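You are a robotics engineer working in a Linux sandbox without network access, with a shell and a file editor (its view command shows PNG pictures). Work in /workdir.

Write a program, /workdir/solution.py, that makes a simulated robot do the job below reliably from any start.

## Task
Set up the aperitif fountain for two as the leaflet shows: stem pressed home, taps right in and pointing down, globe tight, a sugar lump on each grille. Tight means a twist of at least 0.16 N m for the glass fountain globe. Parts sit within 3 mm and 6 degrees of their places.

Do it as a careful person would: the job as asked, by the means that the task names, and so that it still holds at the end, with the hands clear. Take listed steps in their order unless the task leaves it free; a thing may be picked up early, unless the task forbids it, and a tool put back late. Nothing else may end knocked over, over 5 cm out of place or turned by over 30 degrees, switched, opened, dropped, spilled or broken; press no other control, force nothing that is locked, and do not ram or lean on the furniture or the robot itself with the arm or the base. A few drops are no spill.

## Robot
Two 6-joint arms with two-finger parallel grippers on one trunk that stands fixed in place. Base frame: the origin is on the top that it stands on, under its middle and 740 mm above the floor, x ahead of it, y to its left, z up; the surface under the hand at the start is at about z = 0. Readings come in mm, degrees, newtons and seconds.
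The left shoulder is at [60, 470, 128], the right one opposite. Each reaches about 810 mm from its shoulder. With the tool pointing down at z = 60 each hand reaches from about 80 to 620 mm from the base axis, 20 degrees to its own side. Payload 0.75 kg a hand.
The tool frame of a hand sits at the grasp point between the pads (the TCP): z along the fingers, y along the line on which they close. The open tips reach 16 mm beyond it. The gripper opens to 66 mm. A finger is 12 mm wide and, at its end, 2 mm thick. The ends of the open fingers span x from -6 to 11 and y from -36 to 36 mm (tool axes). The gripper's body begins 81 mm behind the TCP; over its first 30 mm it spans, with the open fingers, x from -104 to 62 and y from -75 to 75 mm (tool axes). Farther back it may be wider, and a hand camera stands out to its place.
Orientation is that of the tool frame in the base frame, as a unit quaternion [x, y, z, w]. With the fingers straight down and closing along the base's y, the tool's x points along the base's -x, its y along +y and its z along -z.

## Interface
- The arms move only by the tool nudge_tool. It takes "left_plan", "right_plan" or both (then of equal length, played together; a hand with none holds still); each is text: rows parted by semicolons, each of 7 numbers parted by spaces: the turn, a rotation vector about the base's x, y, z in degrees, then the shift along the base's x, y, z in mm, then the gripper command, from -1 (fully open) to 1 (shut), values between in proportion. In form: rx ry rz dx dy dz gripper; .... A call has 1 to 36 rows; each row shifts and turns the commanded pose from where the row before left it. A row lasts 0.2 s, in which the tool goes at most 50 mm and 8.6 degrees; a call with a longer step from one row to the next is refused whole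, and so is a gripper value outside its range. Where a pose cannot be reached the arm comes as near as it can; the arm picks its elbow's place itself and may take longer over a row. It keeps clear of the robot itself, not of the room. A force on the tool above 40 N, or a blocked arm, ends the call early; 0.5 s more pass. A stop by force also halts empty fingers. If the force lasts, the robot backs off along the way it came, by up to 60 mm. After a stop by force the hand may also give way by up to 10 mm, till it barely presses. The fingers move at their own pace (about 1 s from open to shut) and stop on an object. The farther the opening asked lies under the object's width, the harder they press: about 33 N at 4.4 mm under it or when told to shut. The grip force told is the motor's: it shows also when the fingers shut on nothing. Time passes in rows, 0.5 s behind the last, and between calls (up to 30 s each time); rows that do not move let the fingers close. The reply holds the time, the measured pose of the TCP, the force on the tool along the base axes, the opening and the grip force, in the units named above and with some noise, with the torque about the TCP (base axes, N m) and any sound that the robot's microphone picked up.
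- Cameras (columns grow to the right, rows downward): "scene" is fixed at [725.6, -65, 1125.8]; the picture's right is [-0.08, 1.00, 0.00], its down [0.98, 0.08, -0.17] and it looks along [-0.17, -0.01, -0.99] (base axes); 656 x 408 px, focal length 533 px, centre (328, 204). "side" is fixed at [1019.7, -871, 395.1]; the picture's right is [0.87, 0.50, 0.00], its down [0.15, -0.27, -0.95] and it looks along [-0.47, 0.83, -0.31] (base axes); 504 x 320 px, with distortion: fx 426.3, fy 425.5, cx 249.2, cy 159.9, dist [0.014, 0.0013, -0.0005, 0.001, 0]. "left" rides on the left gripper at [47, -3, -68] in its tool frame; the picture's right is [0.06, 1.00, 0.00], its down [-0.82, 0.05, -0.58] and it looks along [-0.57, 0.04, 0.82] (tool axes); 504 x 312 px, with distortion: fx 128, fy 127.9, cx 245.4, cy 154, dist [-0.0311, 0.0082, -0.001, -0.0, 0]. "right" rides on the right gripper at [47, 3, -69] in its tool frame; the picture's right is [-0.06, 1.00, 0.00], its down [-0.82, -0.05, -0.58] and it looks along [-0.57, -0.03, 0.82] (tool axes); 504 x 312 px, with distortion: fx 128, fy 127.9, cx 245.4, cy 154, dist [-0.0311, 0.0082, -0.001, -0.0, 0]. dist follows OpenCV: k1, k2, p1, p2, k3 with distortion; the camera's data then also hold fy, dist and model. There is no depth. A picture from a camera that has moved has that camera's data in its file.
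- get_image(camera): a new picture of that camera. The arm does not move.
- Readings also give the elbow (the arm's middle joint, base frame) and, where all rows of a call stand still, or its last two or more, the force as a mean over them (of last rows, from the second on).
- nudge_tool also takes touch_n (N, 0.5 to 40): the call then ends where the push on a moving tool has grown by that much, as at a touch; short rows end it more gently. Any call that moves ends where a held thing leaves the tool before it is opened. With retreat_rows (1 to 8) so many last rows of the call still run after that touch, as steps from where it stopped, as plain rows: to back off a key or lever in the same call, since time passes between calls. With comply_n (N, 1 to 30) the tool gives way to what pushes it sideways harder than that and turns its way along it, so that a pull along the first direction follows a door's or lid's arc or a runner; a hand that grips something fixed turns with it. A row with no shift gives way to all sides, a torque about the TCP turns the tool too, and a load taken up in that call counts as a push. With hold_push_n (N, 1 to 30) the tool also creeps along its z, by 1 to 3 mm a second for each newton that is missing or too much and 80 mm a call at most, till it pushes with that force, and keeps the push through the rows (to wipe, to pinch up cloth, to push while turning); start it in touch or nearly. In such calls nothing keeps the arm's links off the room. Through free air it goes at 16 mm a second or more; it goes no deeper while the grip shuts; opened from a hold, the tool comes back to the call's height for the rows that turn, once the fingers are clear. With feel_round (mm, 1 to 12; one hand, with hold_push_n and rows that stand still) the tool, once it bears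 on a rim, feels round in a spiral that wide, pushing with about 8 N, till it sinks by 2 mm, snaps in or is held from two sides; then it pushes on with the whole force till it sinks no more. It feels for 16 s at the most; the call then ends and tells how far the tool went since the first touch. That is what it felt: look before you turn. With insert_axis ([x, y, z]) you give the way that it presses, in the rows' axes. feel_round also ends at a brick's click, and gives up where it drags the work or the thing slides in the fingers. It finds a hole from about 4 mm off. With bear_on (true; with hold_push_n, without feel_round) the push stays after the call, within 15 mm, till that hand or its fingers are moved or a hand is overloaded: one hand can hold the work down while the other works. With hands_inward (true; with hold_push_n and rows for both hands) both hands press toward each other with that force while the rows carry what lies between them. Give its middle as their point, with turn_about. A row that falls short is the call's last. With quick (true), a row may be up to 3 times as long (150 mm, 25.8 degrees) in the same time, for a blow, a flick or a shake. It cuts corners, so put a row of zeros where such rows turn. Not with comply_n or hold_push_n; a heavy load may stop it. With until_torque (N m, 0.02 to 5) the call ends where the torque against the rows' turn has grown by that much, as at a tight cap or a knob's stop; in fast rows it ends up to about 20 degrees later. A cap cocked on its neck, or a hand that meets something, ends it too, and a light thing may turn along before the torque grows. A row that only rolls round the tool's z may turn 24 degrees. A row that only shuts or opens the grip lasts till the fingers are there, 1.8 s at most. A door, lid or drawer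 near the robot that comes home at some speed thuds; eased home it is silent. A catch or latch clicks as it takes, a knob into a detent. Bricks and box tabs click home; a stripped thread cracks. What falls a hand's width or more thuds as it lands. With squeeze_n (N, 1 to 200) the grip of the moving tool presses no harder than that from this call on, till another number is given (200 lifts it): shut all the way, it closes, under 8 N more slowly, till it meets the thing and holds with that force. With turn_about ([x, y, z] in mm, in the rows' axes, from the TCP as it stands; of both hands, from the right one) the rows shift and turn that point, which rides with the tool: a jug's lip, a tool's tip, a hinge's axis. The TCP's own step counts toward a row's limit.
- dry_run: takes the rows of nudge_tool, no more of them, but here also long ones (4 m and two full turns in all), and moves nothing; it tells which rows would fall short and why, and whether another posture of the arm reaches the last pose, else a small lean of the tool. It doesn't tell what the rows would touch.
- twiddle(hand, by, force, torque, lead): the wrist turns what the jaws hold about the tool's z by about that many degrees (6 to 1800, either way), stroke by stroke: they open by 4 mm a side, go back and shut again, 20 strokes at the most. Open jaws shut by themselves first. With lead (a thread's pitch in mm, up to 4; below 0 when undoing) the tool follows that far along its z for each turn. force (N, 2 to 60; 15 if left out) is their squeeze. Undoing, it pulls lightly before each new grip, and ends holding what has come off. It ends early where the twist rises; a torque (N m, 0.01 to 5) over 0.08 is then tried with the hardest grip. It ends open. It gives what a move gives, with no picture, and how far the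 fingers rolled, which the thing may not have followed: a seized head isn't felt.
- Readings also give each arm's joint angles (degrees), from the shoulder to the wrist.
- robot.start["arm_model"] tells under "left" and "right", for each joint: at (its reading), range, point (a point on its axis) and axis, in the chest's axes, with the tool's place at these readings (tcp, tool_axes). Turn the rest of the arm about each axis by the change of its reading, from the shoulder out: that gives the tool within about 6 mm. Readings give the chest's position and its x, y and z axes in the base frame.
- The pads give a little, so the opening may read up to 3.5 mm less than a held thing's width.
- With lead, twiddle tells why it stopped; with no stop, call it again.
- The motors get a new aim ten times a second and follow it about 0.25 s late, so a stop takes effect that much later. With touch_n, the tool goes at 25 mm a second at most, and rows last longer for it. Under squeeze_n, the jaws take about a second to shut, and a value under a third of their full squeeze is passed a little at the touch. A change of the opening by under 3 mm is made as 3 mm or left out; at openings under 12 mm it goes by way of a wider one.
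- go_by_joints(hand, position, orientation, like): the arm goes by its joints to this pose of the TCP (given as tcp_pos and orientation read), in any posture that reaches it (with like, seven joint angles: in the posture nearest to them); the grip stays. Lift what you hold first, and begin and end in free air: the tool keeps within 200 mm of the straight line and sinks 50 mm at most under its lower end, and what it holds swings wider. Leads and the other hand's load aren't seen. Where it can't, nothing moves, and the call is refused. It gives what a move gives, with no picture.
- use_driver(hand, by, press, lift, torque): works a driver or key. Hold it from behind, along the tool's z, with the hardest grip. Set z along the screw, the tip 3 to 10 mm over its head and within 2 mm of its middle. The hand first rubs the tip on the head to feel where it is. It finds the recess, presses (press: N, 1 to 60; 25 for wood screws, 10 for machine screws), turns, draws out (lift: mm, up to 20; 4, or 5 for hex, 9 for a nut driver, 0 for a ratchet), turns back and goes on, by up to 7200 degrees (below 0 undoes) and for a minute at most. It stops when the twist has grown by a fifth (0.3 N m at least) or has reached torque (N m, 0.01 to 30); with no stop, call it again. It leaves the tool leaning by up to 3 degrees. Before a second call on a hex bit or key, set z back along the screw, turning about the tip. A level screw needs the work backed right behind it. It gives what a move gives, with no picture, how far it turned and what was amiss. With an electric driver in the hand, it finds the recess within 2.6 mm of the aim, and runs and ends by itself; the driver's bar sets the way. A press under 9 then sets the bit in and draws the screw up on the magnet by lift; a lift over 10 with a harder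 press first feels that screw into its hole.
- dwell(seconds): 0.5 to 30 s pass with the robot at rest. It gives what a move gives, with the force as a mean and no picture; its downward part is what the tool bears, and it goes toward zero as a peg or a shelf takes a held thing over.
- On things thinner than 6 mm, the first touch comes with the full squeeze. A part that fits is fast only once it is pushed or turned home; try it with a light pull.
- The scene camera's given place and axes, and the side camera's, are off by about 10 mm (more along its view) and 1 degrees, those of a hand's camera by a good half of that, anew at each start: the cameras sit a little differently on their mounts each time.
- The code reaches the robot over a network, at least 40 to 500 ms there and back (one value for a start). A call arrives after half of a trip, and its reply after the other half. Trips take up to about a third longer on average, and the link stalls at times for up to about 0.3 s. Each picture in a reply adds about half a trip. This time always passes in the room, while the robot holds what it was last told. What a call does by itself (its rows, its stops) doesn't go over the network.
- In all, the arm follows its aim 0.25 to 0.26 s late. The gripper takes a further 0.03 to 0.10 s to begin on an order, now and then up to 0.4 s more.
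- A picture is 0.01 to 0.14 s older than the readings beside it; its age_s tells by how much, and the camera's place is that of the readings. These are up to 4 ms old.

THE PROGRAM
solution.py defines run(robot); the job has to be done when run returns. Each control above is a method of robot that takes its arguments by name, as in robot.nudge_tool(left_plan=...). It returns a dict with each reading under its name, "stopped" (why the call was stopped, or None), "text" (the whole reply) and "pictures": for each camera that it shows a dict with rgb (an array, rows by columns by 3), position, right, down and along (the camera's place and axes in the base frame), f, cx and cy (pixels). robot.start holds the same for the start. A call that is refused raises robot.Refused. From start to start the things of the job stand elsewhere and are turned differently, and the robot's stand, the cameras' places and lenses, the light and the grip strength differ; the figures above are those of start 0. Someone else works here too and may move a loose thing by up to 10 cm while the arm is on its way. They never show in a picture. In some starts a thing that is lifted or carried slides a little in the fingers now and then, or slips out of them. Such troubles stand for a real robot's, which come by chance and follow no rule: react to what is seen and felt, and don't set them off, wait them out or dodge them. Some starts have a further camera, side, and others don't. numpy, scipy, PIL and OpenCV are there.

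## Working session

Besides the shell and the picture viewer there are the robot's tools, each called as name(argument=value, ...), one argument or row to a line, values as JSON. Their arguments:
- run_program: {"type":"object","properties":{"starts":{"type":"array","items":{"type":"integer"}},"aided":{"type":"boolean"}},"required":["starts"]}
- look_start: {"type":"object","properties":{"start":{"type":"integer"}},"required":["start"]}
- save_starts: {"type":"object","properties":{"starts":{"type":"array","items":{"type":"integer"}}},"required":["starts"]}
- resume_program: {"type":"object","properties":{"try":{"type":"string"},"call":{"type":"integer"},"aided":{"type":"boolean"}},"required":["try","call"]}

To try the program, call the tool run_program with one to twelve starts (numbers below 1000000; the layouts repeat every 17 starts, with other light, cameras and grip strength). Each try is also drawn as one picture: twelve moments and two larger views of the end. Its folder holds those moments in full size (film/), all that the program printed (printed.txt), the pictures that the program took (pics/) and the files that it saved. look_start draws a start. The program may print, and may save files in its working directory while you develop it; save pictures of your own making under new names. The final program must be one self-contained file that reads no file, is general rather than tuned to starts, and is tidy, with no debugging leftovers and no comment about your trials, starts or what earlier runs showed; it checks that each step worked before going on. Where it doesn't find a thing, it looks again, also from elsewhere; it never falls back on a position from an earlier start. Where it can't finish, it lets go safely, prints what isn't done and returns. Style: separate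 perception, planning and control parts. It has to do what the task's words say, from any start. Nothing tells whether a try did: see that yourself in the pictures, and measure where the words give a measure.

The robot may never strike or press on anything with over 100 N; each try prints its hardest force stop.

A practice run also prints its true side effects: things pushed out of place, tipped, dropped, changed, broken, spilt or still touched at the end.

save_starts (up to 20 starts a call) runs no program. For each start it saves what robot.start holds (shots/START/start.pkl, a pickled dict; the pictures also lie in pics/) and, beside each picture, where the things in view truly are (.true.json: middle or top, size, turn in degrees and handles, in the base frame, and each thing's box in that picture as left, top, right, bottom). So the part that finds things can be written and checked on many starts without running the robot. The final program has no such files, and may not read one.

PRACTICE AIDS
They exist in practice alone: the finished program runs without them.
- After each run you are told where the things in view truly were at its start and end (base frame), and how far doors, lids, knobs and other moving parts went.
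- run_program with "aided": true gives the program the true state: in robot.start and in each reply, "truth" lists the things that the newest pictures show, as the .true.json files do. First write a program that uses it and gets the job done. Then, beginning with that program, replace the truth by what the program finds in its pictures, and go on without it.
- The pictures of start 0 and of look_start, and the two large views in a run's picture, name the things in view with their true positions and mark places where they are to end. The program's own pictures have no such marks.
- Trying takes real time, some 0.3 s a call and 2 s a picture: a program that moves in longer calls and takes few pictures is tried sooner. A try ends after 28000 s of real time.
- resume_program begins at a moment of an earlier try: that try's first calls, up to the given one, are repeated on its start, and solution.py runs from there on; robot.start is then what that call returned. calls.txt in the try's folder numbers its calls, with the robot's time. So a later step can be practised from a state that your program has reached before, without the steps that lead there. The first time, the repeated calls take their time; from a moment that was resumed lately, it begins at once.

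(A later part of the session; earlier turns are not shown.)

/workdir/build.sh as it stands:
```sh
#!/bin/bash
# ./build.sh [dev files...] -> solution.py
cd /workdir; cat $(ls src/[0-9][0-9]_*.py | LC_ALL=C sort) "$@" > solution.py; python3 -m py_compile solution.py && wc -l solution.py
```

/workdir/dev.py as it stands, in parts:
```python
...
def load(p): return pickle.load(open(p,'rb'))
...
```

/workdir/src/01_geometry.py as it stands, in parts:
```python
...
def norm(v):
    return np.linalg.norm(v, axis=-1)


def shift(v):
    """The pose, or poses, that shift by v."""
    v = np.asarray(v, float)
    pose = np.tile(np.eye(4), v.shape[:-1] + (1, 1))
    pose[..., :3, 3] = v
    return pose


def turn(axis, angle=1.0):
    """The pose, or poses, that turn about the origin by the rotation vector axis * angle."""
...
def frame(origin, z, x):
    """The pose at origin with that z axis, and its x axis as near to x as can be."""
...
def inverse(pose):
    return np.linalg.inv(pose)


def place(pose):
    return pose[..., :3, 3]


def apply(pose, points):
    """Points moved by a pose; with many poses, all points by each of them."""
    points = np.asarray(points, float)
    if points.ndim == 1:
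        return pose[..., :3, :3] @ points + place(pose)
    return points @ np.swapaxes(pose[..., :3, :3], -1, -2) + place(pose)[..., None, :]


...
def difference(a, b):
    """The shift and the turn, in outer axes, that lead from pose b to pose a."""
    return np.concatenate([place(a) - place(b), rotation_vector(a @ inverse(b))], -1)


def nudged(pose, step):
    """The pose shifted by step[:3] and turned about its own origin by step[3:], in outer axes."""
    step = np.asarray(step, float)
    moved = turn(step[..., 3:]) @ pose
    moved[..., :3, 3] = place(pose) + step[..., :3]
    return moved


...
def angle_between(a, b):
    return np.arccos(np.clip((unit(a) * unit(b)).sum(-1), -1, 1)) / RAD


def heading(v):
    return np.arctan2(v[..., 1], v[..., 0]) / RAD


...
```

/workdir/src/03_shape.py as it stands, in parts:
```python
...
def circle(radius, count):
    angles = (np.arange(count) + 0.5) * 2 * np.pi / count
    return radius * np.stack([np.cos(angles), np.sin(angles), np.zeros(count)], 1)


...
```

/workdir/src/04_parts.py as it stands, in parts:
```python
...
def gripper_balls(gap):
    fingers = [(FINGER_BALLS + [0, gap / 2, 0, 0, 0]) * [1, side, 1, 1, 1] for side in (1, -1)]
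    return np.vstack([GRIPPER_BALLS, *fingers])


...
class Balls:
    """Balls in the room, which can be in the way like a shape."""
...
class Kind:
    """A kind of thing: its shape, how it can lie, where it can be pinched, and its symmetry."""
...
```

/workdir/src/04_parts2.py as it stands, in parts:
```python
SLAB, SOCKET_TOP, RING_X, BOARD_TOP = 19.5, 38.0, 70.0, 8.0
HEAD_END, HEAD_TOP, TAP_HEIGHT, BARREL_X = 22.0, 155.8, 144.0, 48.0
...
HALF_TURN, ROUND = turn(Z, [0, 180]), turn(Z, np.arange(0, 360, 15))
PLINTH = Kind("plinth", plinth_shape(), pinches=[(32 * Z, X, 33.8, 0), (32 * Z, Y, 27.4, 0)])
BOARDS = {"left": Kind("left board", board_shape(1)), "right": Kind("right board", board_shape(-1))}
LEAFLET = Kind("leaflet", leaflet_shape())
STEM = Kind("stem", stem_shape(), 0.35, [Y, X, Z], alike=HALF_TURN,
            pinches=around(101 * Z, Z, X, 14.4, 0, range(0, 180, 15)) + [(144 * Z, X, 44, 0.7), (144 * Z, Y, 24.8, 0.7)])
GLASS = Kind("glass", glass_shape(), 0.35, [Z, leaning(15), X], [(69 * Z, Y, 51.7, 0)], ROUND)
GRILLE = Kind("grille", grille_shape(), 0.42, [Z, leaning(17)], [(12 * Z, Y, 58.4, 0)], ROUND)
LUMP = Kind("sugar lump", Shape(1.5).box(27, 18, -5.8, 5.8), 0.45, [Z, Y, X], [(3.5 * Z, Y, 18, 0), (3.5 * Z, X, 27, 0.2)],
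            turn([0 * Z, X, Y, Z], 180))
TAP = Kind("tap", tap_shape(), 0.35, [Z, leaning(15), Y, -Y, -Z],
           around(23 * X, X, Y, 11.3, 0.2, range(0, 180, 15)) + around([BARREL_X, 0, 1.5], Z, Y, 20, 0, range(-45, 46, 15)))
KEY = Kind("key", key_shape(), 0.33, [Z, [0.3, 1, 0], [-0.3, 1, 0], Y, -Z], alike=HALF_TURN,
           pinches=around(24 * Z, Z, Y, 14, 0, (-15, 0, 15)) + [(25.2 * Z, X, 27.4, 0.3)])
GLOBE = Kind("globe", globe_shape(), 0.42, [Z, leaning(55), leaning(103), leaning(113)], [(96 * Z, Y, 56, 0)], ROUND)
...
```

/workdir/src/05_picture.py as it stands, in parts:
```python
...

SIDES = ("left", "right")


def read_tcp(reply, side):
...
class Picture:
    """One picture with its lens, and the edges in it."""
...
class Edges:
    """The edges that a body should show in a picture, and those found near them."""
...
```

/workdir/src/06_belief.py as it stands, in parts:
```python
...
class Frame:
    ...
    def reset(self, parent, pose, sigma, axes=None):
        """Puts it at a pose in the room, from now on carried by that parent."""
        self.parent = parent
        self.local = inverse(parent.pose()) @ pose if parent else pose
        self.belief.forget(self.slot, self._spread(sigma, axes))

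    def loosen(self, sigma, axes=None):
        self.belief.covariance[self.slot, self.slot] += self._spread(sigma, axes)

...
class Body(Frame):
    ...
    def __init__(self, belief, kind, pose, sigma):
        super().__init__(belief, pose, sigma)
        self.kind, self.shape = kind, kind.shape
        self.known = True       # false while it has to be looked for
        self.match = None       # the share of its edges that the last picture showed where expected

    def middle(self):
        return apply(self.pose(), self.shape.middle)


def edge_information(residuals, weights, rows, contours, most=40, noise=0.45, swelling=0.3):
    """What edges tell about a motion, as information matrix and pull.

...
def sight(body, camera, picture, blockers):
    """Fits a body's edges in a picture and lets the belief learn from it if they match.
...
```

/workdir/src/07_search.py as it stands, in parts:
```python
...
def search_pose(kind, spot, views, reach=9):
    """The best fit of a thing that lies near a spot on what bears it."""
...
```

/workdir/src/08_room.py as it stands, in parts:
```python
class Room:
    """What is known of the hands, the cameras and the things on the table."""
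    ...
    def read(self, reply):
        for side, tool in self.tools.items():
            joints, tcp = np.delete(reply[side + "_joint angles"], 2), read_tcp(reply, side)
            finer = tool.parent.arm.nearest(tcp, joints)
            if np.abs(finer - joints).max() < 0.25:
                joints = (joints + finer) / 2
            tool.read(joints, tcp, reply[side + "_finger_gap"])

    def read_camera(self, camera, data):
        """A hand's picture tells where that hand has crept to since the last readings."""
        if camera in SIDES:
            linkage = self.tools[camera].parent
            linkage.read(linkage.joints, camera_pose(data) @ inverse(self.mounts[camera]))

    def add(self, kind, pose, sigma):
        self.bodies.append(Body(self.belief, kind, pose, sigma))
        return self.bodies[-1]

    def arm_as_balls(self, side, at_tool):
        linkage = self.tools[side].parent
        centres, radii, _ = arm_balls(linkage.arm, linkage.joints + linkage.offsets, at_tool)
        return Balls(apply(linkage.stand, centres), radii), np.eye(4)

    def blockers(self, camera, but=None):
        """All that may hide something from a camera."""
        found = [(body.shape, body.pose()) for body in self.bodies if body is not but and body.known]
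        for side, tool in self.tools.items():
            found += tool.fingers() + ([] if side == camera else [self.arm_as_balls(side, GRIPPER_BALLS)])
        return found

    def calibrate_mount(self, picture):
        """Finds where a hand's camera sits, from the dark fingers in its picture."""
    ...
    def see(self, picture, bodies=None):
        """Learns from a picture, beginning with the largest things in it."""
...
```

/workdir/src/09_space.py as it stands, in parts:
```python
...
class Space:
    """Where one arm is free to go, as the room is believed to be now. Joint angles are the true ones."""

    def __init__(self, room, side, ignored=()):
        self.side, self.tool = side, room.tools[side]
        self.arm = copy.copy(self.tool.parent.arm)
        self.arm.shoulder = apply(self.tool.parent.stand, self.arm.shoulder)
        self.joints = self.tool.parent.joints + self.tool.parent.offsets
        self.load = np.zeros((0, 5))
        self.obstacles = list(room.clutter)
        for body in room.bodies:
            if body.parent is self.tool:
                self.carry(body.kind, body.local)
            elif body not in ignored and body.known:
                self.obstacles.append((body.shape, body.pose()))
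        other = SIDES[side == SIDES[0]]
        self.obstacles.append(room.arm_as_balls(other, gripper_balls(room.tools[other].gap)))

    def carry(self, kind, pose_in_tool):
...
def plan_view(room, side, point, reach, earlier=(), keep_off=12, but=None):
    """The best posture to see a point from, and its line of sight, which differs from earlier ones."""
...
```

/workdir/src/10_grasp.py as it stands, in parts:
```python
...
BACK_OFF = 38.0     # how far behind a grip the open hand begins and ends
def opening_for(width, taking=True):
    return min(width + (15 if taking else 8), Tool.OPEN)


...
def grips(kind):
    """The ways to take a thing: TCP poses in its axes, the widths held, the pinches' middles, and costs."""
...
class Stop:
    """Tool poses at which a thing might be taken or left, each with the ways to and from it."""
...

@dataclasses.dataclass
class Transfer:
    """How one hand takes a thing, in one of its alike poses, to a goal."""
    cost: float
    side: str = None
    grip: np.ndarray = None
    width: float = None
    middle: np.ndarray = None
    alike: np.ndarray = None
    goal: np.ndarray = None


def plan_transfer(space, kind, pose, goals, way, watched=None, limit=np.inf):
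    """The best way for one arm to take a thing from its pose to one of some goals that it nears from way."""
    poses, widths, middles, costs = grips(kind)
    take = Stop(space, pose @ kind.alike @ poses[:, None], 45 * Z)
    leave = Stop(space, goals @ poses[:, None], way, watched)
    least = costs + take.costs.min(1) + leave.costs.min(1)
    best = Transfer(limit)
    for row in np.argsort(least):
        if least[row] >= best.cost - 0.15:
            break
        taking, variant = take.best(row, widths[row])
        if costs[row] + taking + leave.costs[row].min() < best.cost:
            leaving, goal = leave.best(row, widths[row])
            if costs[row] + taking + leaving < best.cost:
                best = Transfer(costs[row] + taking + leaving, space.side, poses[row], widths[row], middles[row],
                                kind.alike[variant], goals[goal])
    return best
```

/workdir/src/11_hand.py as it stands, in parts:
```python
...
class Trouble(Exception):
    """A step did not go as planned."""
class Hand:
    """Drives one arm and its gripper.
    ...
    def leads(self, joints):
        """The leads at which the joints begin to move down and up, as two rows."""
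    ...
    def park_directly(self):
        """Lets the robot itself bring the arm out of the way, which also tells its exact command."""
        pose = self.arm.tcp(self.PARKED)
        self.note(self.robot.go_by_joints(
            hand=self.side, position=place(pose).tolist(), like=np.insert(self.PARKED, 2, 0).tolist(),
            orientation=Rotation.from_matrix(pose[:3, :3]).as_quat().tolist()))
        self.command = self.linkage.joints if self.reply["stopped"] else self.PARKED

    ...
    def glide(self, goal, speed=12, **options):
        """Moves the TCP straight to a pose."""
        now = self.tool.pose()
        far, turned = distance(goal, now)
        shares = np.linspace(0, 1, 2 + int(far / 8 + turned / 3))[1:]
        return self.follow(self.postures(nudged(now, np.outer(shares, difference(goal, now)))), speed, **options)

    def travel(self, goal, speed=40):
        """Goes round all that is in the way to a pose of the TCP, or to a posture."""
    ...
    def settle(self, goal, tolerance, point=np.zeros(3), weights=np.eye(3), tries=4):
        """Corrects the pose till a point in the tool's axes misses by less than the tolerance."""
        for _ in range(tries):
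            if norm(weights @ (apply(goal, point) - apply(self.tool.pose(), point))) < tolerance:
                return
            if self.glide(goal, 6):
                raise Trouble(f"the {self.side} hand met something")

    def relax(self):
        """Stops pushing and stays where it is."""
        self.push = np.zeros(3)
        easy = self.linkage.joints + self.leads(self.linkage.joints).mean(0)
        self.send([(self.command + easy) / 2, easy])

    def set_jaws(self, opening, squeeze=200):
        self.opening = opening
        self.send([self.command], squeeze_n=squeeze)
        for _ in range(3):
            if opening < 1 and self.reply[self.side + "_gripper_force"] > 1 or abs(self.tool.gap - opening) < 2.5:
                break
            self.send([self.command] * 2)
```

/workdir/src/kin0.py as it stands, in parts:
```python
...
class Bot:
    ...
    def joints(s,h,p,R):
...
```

```bash
cd /workdir && cat >> src/04_parts2.py <<'EOF'


@dataclasses.dataclass
class Fit:
    """How a kind of part is handled and goes into its seat."""
    way: np.ndarray     # out of the seat, in the part's axes
    tip: np.ndarray     # the point that goes in first
    depth: float        # how far it goes in
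    probe: float        # the push with which it seeks the mouth, in N
    force: float        # the push with which it goes home, in N
    squeeze: float      # in N
    weight: float       # in N


FITS = {STEM: Fit(Z, 2 * Z, 16, 8, 28, 200, 1.5),
        GLASS: Fit(Z, 0 * Z, 5, 2, 2, 18, 0.8),
        GRILLE: Fit(Z, 0 * Z, 7, 0, 0, 15, 0.3),
        LUMP: Fit(Z, -5.8 * Z, 6, 0, 0, 8, 0),
        TAP: Fit(X, -17.3 * X, 17.3, 4, 10, 200, 0.4),
        KEY: Fit(Z, 0 * Z, 15.5, 4, 14, 200, 0.1),
        GLOBE: Fit(Z, 0 * Z, 11, 3, 3, 25, 2),
        PLINTH: Fit(Z, 0 * Z, 0, 0, 0, 200, 0)}


@dataclasses.dataclass
class Seat:
    """A place for a part on the thing that takes it."""
    host: "Body"
    local: np.ndarray

    def pose(self):
        return self.host.pose() @ self.local


# The leaflet's steps in their order: the part, the kind of thing that takes it, and its places on each of those.
STEPS = ((STEM, PLINTH, [shift(20 * Z)]),
         (GLASS, PLINTH, [shift([side * RING_X, 0, SLAB]) for side in (1, -1)]),
         (GRILLE, GLASS, [shift(75 * Z)]),
         (LUMP, GRILLE, [shift(15.8 * Z)]),
         (TAP, STEM, HALF_TURN @ shift([HEAD_END, 0, TAP_HEIGHT])),
         (KEY, TAP, [shift([BARREL_X, 0, -3.2])]),
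         (GLOBE, STEM, [shift(HEAD_TOP * Z)]))
EOF
python3 - <<'EOF'
p='/workdir/src/10_grasp.py'; s=open(p).read()
i=s.index('@dataclasses.dataclass\nclass Transfer')
s=s[:i]+'''@dataclasses.dataclass
class Transfer:
    """How one hand takes a thing to a goal. The thing's axes are first changed to alike ones."""
    cost: float
    side: str = None
    alike: np.ndarray = None
    grip: np.ndarray = None     # the TCP in the thing's axes
    middle: np.ndarray = None   # the point between the pads, in the tool's axes
    width: float = None
    goal: np.ndarray = None


def plan_transfer(space, kind, pose, goals, way, lift=45 * Z, limit=np.inf):
    """The best way for one arm to take a thing from its pose to one of some goals, which it nears from way."""
    poses, widths, middles, costs = grips(kind)
    ends = (goals[:, None] @ kind.alike).reshape(-1, 4, 4)
    take = Stop(space, pose @ kind.alike @ poses[:, None], lift)
    leave = Stop(space, ends @ poses[:, None], way, apply(goals[0], FITS[kind].tip))
    least = costs + take.costs.min(1) + leave.costs.min(1)
    best = Transfer(limit)
    for row in np.argsort(least):
        if least[row] >= best.cost - 0.15:
            break
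        taking, variant = take.best(row, widths[row])
        if costs[row] + taking + leave.costs[row].min() < best.cost:
            leaving, end = leave.best(row, widths[row])
            if costs[row] + taking + leaving < best.cost:
                turned = kind.alike[end % len(kind.alike)]
                best = Transfer(costs[row] + taking + leaving, space.side, kind.alike[variant] @ inverse(turned),
                                turned @ poses[row], apply(inverse(poses[row]), middles[row]), widths[row],
                                goals[end // len(kind.alike)])
    return best
'''
open(p,'w').write(s)
p='/workdir/src/09_space.py'; s=open(p).read()
s=s.replace("def __init__(self, room, side, ignored=()):","def __init__(self, room, side, ignored=(), alone=False):")
s=s.replace('''        other = SIDES[side == SIDES[0]]
        self.obstacles.append(room.arm_as_balls(other, gripper_balls(room.tools[other].gap)))
''','''        if not alone:
            self.obstacles.append(room.arm_as_balls(OTHER[side], gripper_balls(room.tools[OTHER[side]].gap)))
''')
open(p,'w').write(s)
p='/workdir/src/05_picture.py'; s=open(p).read()
s=s.replace('SIDES = ("left", "right")\n','SIDES = ("left", "right")\nOTHER = dict(zip(SIDES, SIDES[::-1]))\n')
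open(p,'w').write(s)
p='/workdir/src/06_belief.py'; s=open(p).read()
s=s.replace("        self.match = None       # the share of its edges that the last picture showed where expected\n","        self.match = None       # the share of its edges that the last picture showed where expected\n        self.seated = False\n")
s=s.replace('''    def middle(self):
        return apply(self.pose(), self.shape.middle)
''','''    def middle(self):
        return apply(self.pose(), self.shape.middle)

    def seen(self):
        return (self.match or 0) > self.kind.least_match
''')
open(p,'w').write(s)
EOF
cat > src/12_job.py <<'EOF'


class Worker:
    """The two hands and their cameras at work on single parts."""

    HOVER = 11.0    # how far before its mouth a part is lined up
    PECKS = [np.zeros(3), *circle(1.4, 5)[[0, 2, 4, 1, 3]], *circle(2.8, 8)[[0, 3, 6, 1, 4, 7, 2, 5]]]

    def __init__(self, robot):
        self.robot = robot
        self.room = Room(robot.start)
        self.hands = {side: Hand(robot, self.room, side) for side in SIDES}

    def photograph(self, camera):
        data = self.robot.get_image(camera=camera)["pictures"][camera]
        self.room.read_camera(camera, data)
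        return Picture(camera, data)

    def look(self, camera, bodies=None):
        picture = self.photograph(camera)
        self.room.see(picture, bodies)
        return picture

    def park(self, side):
        hand = self.hands[side]
        if np.abs(hand.linkage.joints - Hand.PARKED).max() > 10:
            hand.travel(Hand.PARKED + hand.linkage.offsets)

    def view(self, side, point, reach, earlier=(), **options):
        """Brings a hand's camera to see a point; gives its line of sight."""
        posture, line = plan_view(self.room, side, point, reach, earlier, **options)
        if posture is None:
            raise Trouble(f"the {side} camera finds no place to look from")
        self.hands[side].travel(posture)
        return line

    def inspect(self, part):
        """Finds out from close by how a part lies."""
        side, kind = SIDES[int(part.middle()[1] < 0)], part.kind
        spot = part.middle()
        spot[2] = self.room.ground(spot)
        part.known = False
        self.room.clutter.append((Balls(spot[None], np.array([min(2 * kind.shape.radius, 110)])), np.eye(4)))
        views, lines = [], []
        try:
            for _ in range(2):
                lines.append(self.view(side, part.middle(), 80 + 1.1 * kind.shape.radius, lines))
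                views.append((self.look(side), self.room.blockers(side)))
        finally:
            self.room.clutter.pop()
        pose, _, match, _ = search_pose(kind, spot, views)
        if match < kind.least_match:
            raise Trouble(f"the {kind.name} is not where it was")
        part.reset(None, pose, [1.5] * 3 + [3] * 3, shift(apply(pose, kind.shape.middle)))
        part.known = True
        self.room.see(views[-1][0], [part])

    def take(self, part, transfer):
        """Shuts the hand on a part, which then goes with it."""
        hand, fit = self.hands[transfer.side], FITS[part.kind]
        part.local = part.local @ transfer.alike

        def behind(back):
            return part.pose() @ transfer.grip @ shift(-back * Z)

        hand.opening = opening_for(transfer.width)
        hand.travel(behind(BACK_OFF))
        part.loosen([0.7] * 3 + [1] * 3, shift(part.middle()))
        self.look(hand.side)
        if not part.seen():
            raise Trouble(f"the {part.kind.name} is not where it was")
        hand.glide(behind(18))
        hand.settle(behind(18), 1.5, transfer.middle, (np.diag([1, 1, 0.3]) @ inverse(behind(0))[:3, :3]))
        hand.glide(behind(0), 6)
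        hand.settle(behind(0), 1.6, transfer.middle, tries=2)
        hand.set_jaws(0, fit.squeeze)
        if abs(hand.tool.gap + 1.5 - transfer.width) > 4.5:
            hand.set_jaws(opening_for(transfer.width))
            hand.glide(behind(BACK_OFF))
            raise Trouble(f"the fingers did not shut on the {part.kind.name} as planned")
        pinch = hand.tool.pose() @ shift(transfer.middle)
        slip = difference(inverse(pinch) @ behind(0) @ shift(transfer.middle), np.eye(4)) * [1, 0, 1, 0, 1, 0]
        part.reset(hand.tool, pinch @ nudged(np.eye(4), slip) @ shift(-transfer.middle) @ inverse(transfer.grip),
                   [1.2, 0.4, 1.2, 2, 4, 2], pinch)
        hand.pinch = transfer.middle
        return hand

    def check_hold(self, hand, part):
        """Sees how a part lies in the fingers, where it may have slid."""
        if hand.tool.gap < 3:
            raise Trouble(f"the {part.kind.name} slipped out of the fingers")
        part.loosen([1, 0.1, 1, 0.5, 2, 0.5], hand.tool.pose() @ shift(hand.pinch))
        self.look(hand.side)

    def lift(self, hand, part):
        hand.weight = FITS[part.kind].weight
        hand.glide(shift(45 * Z) @ hand.tool.pose(), 14, free=False)
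        self.check_hold(hand, part)

    def height(self, part, seat):
        """How far a part still has to go into its seat."""
        fit = FITS[part.kind]
        return (apply(inverse(seat.pose()) @ part.pose(), fit.tip) - fit.tip) @ fit.way

    def held_at(self, part, seat, height, aside=0):
        """The TCP that holds a part at some height before its seat."""
        return seat.pose() @ shift(FITS[part.kind].way * height + aside) @ inverse(part.local)

    def line_up(self, hand, part, seat, height, aside=0, tolerance=0.6):
        fit = FITS[part.kind]
        weights = (np.eye(3) - 0.75 * np.outer(fit.way, fit.way)) @ inverse(seat.pose())[:3, :3]
        hand.settle(self.held_at(part, seat, height, aside), tolerance, apply(part.local, fit.tip), weights, 5)

    def bring(self, hand, part, seat):
        """Holds a part before its seat, with the other hand's camera watching from aside."""
        fit = FITS[part.kind]
        hand.travel(self.held_at(part, seat, fit.depth + self.HOVER + 8), 30)
        self.check_hold(hand, part)
        mouth = apply(seat.pose(), fit.tip + fit.way * (fit.depth + 3))
        own = mouth - place(self.room.cameras[hand.side].pose())
        self.view(OTHER[hand.side], mouth, 125, [own, seat.pose()[:3, :3] @ fit.way], keep_off=30, but=part)
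        self.look(OTHER[hand.side])
        self.line_up(hand, part, seat, fit.depth + 6, tolerance=1.5)
        self.check_hold(hand, part)
        self.look(OTHER[hand.side])

    def advance(self, hand, part, seat, aside):
        """Moves a part toward its seat, pushing harder where it sticks, till it goes no farther."""
        fit = FITS[part.kind]
        hand.push_point = apply(part.local, fit.tip)
        lead, force = 3.0, 0.0
        for _ in range(30):
            before = self.height(part, seat)
            inside = before < fit.depth - 3.5
            hand.push = -force * seat.pose()[:3, :3] @ fit.way
            goal = shift(-lead * seat.pose()[:3, :3] @ fit.way) @ hand.tool.pose()
            hand.glide(goal if inside else self.held_at(part, seat, before - lead, aside), 3, free=False)
            limit = fit.force if inside else fit.probe
            if before - self.height(part, seat) < 0.7:
                if lead < 6:
                    lead = 6.0
                elif force < limit:
                    force = min(force + max(4, limit / 4), limit)
                else:
                    break
        hand.relax()

    def insert(self, hand, part, seat):
        fit = FITS[part.kind]
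        across = frame(np.zeros(3), fit.way, Y)
        for peck in self.PECKS:
            aside = apply(across, peck)
            self.line_up(hand, part, seat, fit.depth + 3, aside)
            self.advance(hand, part, seat, aside)
            if self.height(part, seat) < fit.depth - 3.5:
                return
            hand.glide(self.held_at(part, seat, fit.depth + 4), 4, free=False)
            self.check_hold(hand, part)
            self.look(OTHER[hand.side])
        raise Trouble(f"the {part.kind.name} does not go in")

    def release(self, hand, part, host):
        hand.weight = 0
        hand.relax()
        part.reset(host, part.pose(), [1] * 3 + [2] * 3, shift(part.middle()))
        hand.set_jaws(opening_for(hand.tool.gap + 2, False))
        hand.glide(hand.tool.pose() @ shift(-BACK_OFF * Z), 8, free=False)

    def install(self, part, seat, transfer):
        hand = self.take(part, transfer)
        self.lift(hand, part)
        self.bring(hand, part, seat)
        self.insert(hand, part, seat)
        self.release(hand, part, seat.host)
        for side in SIDES:
            self.look(side)
        part.seated = True
        for side in SIDES:
            self.park(side)
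EOF
cat >> src/08_room.py <<'EOF'

    def ground(self, point):
        """The height of the board or the table under a point."""
        boards = [body for body in self.bodies if body.kind in BOARDS.values()]
        return BOARD_TOP * any(np.all(np.abs(apply(inverse(b.pose()), point)[:2]) < (145, 135)) for b in boards)
EOF
cat > exp/common.py <<'EOF'

import pickle,time,traceback,os,io
np.set_printoptions(precision=2,suppress=True,linewidth=200)
def things_of(e): return e['truth'] if isinstance(e['truth'],list) else e['truth']['things']
KINDS={k.name:k for k in (PLINTH,LEAFLET,STEM,GLASS,GRILLE,LUMP,TAP,KEY,GLOBE,*BOARDS.values())}
BY_WORD=dict(stem=STEM,glass=GLASS,grille=GRILLE,lump=LUMP,tap=TAP,key=KEY,globe=GLOBE)
OUT=[]
def say(*a):
    s=' '.join(('%.2f'%x if isinstance(x,(float,np.floating)) else str(x)) for x in a)
    open('trace.txt','a').write(s+'\n')
class Spy:
    """dev wrapper: counts and logs calls"""
    def __init__(s,robot): s.r=robot; s.start=robot.start; s.Refused=robot.Refused; s.n=0; s.log=[]; s.truth=None
    def __getattr__(s,name):
        def call(**k):
            r=getattr(s.r,name)(**k); s.n+=1
            if 'truth' in r and name=='get_image': s.truth=things_of(r)
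            s.log.append((s.n,name,k,{a:b for a,b in r.items() if a not in('pictures',)}))
            if name!='get_image':
                extra=[l for l in r['text'].split('\n') if not l.startswith(('left_','right_','t:','chest'))]
                extra=[l for l in extra if l.strip()]
                if r.get('stopped') or any(w in r['text'] for w in('sound','click','thud','crack','heard')): say('  #',s.n,'STOP',r.get('stopped'),extra)
            return r
        return call
class Pk(pickle.Pickler):
    def persistent_id(s,o):
        if isinstance(o,Spy): return 'robot'
        if isinstance(o,Kind) and o.name in KINDS: return 'k'+o.name
        if isinstance(o,Shape):
            for k in KINDS.values():
                if o is k.shape: return 's'+k.name
        if isinstance(o,type) and o.__name__ in globals() and globals()[o.__name__] is o and o.__module__==Kind.__module__: return 'c'+o.__name__
    def reducer_override(s,o):
        if type(o).__module__==Kind.__module__ and not isinstance(o,type) and hasattr(o,'__dict__') and not callable(o):
            return object.__new__,(type(o),),{k:v for k,v in o.__dict__.items() if k not in('_responses','tints','standout')}
        return NotImplemented
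def unpk(f,robot):
    class U(pickle.Unpickler):
        def persistent_load(s,i):
            return robot if i=='robot' else KINDS[i[1:]] if i[0]=='k' else KINDS[i[1:]].shape if i[0]=='s' else globals()[i[1:]]
    return U(open(f,'rb')).load()
def checkpoint(w,tag,*more):
    os.makedirs('ck',exist_ok=True); Pk(open('ck/%04d_%s.pkl'%(w.robot.n,tag),'wb')).dump((w.robot.n,w,*more)); say('== checkpoint',w.robot.n,tag)
def overlay(room,P,n):
    os.makedirs('ov',exist_ok=True); k=2.4
    im=cv2.resize(np.clip(P.rgb[...,::-1],0,255).astype(np.uint8),None,fx=k,fy=k,interpolation=cv2.INTER_CUBIC)
    P.pose=room.cameras[P.camera].pose()
    for b in room.bodies:
        if b.known and b.kind is not LEAFLET:
            for p in Edges(P,b.shape,b.pose(),room.blockers(P.camera,b),spacing=3).pixels:
                cv2.circle(im,(int(((p[0]+.5)*k-.5)*16),int(((p[1]+.5)*k-.5)*16)),14,(0,255,0) if b.seen() else (0,0,255) if b.match else (255,0,255),-1,cv2.LINE_AA,4)
    cv2.imwrite('ov/%04d_%s.jpg'%(n,P.camera),im,[1,80])
_look=Worker.look
def look(w,camera,bodies=None):
    t=time.time(); P=_look(w,camera,bodies)
    say('  look',w.robot.n,camera,' '.join('%s:%.2f'%(b.kind.name.split()[-1],b.match) for b in w.room.bodies if b.match is not None and b.known),'(%.1fs)'%(time.time()-t))
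    overlay(w.room,P,w.robot.n); return P
Worker.look=look
def traced(cls,name,fn):
    f=getattr(cls,name)
    def g(*a,**k):
        r=f(*a,**k); fn(r,*a,**k); return r
    setattr(cls,name,g)
def state(h):
    r=h.reply; s=h.side
    return 'F',np.array(r[s+'_contact_force']),'T',np.array(r[s+'_ft_torque']),'gap',h.tool.gap,'sur',h.command-h.linkage.joints-h.leads(h.linkage.joints).mean(0)
traced(Hand,'glide',lambda r,h,goal,*a,**k:say('    glide',h.robot.n,h.side[0],'miss',difference(h.tool.pose(),goal).round(1),'push',float(norm(h.push)),*state(h)))
traced(Hand,'travel',lambda r,h,goal,*a,**k:say('    travel',h.robot.n,h.side[0],'q',h.linkage.joints.round(0),'miss',difference(h.tool.pose(),goal).round(1) if goal.ndim>1 else ''))
traced(Hand,'set_jaws',lambda r,h,*a,**k:say('    jaws',h.robot.n,a,'gap',h.tool.gap,'grip',h.reply[h.side+'_gripper_force']))
def true_of(w,part):
    c=[t for t in w.robot.truth or [] if 'size' in t and not t['name'].startswith('board') and t['name'].split()[-1]==part.kind.name.split()[-1]]
    if not c: return 'no truth'
    t=min(c,key=lambda t:norm(t['centre']-part.middle())); return t['centre'],t['yaw'],t['tilt'],'est',part.middle(),float(heading(part.pose()[:3,0])),float(angle_between(part.pose()[:3,2],Z))
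def rel(part,seat): return difference(inverse(seat.pose())@part.pose()@shift(FITS[part.kind].tip),shift(FITS[part.kind].tip))
def aided_setup(w):
    room=w.room
    for h in w.hands.values(): h.park_directly()
    for s in SIDES: say('mount',room.calibrate_mount(w.photograph(s)))
    P=w.photograph('scene'); T=[t for t in w.robot.truth if 'size' in t]; sg=[2,2,.1,.05,.05,1]
    for t in T:
        n=t['name']; pose=shift(np.array(t['centre'])*[1,1,0])@turn(Z,t['yaw'])
        if n.startswith('board'): room.add(BOARDS['left' if 'stem' in n else 'right'],pose,sg)
        elif 'plinth' in n: room.add(PLINTH,pose,sg)
        elif 'leaflet' in n: room.add(LEAFLET,pose@turn(Z,-90)@shift(96*X),sg)
    room.clutter.append((Balls(np.array([[326,-576,0]]),np.array([120])),np.eye(4)))
    room.see(P)
    for t in T:
        k=BY_WORD.get(t['name'].split()[-1])
        if k and not t['name'].startswith('board'):
            spot=np.array(t['centre'],float); spot[2]=room.ground(spot)
            pose,_,m,_=search_pose(k,spot,[(P,room.blockers('scene'))],3); b=room.add(k,pose,[3,3,3,6,6,6]); say(k.name,m,*true_of(w,b))
EOF
cat > exp/a1.py <<'EOF'

def run(robot):
    spy=Spy(robot)
    try: main(spy)
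    except Exception: traceback.print_exc(); say(traceback.format_exc())
    pickle.dump(spy.log,open('log.pkl','wb'))
def main(robot):
    w=Worker(robot); room=w.room; aided_setup(w); checkpoint(w,'setup')
    plinth=[b for b in room.bodies if b.kind is PLINTH][0]
    for kind,hostkind,locs in STEPS[:2]:
        seats=[Seat(h,l) for h in room.bodies if h.kind is hostkind for l in locs]
        for part in [b for b in room.bodies if b.kind is kind]:
            w.inspect(part); say('inspected',kind.name,*true_of(w,part))
            side=SIDES[int(part.middle()[1]<0)]; fit=FITS[kind]
            plans=[plan_transfer(Space(room,side,[part],True),kind,part.pose(),s.pose()[None],s.pose()[:3,:3]@fit.way*(fit.depth+19)) for s in seats]
            i=int(np.argmin([p.cost for p in plans])); seat=seats.pop(i); tr=plans[i]
            say('plan',tr.cost,tr.width,'tilt at goal',float(angle_between((tr.goal@tr.grip)[:3,2],-Z)),'x up',float((tr.goal@tr.grip)[2,0]),place(tr.grip))
            hand=w.take(part,tr); say('taken',difference(inverse(part.local),tr.grip))
            w.lift(hand,part); say('lifted',difference(inverse(part.local),tr.grip),*true_of(w,part))
            w.bring(hand,part,seat); say('brought',difference(inverse(part.local),tr.grip),rel(part,seat),*true_of(w,part),*true_of(w,plinth)); checkpoint(w,'brought',part,seat,tr)
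            w.insert(hand,part,seat); say('inserted',rel(part,seat))
            w.release(hand,part,seat.host)
            for s in SIDES: w.look(s)
            say('released',rel(part,seat),*true_of(w,part),*true_of(w,plinth)); part.seated=True
            for s in SIDES: w.park(s)
            checkpoint(w,'done')
EOF
./build.sh exp/common.py exp/a1.py
```

```text
1799 solution.py
```

run_program(
  starts=[3],
  aided=true,
)

```text
start 3: the program ran to its end; ended at 342 s after 168 calls; force stops 1, the hardest at 40 N; side effects: fountain glass is still touched; fountain stem is still touched; picture: runs/012_start3/film.png
truly, at the start (base frame, mm): marble fountain plinth middle [447.0, 36.0, 19.0], turned -12.0 degrees; aperitif glass middle [512.0, -185.0, 49.0], turned 60.0 degrees; sugar grille middle [639.0, -171.0, 16.0], turned 79.0 degrees; sugar lump middle [595.0, -369.0, 14.0], turned 131.0 degrees; brass fountain tap middle [537.0, -297.0, 28.0], turned -90.0 degrees; black tap key middle [516.0, -478.0, 8.0], turned -10.0 degrees; aperitif glass middle [493.0, 183.0, 49.0], turned 4.0 degrees; sugar grille middle [618.0, 289.0, 16.0], turned 176.0 degrees; sugar lump middle [589.0, 454.0, 11.0], turned 140.0 degrees; brass fountain tap middle [484.0, 411.0, 18.0], turned -60.0 degrees; black tap key middle [577.0, 334.0, 16.0], turned 103.0 degrees; fountain stem middle [404.0, 315.0, 20.0], turned 100.0 degrees; glass fountain globe middle [391.0, -180.0, 60.0], turned 124.0 degrees; striped t-shirt middle [326.0, -576.0, 31.0], its own corners (two of the hem, then the upper outer ends) [[292.0, -548.0, 2.0], [350.0, -559.0, 1.0], [412.0, -544.0, 1.0], [278.0, -613.0, 1.0]], the middle of its top edge [390.0, -595.0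, 19.0], 20% lying open; aperitif fountain leaflet middle [193.0, -32.0, 133.0], turned 91.0 degrees; board with fountain stem middle [514.0, 305.0, 15.0], turned 87.0 degrees
truly, at the end (base frame, mm): marble fountain plinth middle [447.0, 36.0, 21.0], turned -12.0 degrees; aperitif glass middle [378.0, 47.0, 63.0], turned 31.0 degrees; sugar grille middle [639.0, -171.0, 16.0], turned 79.0 degrees; sugar lump middle [595.0, -369.0, 14.0], turned 131.0 degrees; brass fountain tap middle [537.0, -297.0, 28.0], turned -90.0 degrees; black tap key middle [516.0, -478.0, 8.0], turned -10.0 degrees; aperitif glass middle [527.0, 25.0, 100.0], turned -65.0 degrees; sugar grille middle [618.0, 289.0, 16.0], turned 176.0 degrees; sugar lump middle [589.0, 454.0, 11.0], turned 140.0 degrees; brass fountain tap middle [484.0, 411.0, 18.0], turned -60.0 degrees; black tap key middle [577.0, 334.0, 16.0], turned 103.0 degrees; fountain stem middle [446.0, 32.0, 105.0], turned -12.0 degrees; glass fountain globe middle [391.0, -180.0, 60.0], turned 124.0 degrees; board with fountain globe middle [512.0, -305.0, 15.0], turned 90.0 degrees; board with fountain stem middle [514.0, 305.0, 15.0], turned 87.0 degrees; aperitif fountain leaflet middle [146.0, -25.0, 133.0], turned 96.0 degrees
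Traceback (most recent call last):
  File "solution.py", line 1777, in run
    try: main(spy)
         ~~~~^^^^^
  File "solution.py", line 1793, in main
    w.bring(hand,part,seat); say('brought',difference(inverse(part.local),tr.grip),rel(part,seat),*true_of(w,part),*true_of(w,plinth)); checkpoint(w,'brought',part,seat,tr)
    ~~~~~~~^^^^^^^^^^^^^^^^
  File "solution.py", line 1626, in bring
    self.line_up(hand, part, seat, fit.depth + 6, tolerance=1.5)
    ~~~~~~~~~~~~^^^^^^^^^^^^^^^^^^^^^^^^^^^^^^^^^^^^^^^^^^^^^^^^
  File "solution.py", line 1615, in line_up
    hand.settle(self.held_at(part, seat, height, aside), tolerance, apply(part.local, fit.tip), weights, 5)
    ~~~~~~~~~~~^^^^^^^^^^^^^^^^^^^^^^^^^^^^^^^^^^^^^^^^^^^^^^^^^^^^^^^^^^^^^^^^^^^^^^^^^^^^^^^^^^^^^^^^^^^^
  File "solution.py", line 1489, in settle
    raise Trouble(f"the {self.side} hand met something")
<run_path>.Trouble: the left hand met something
```

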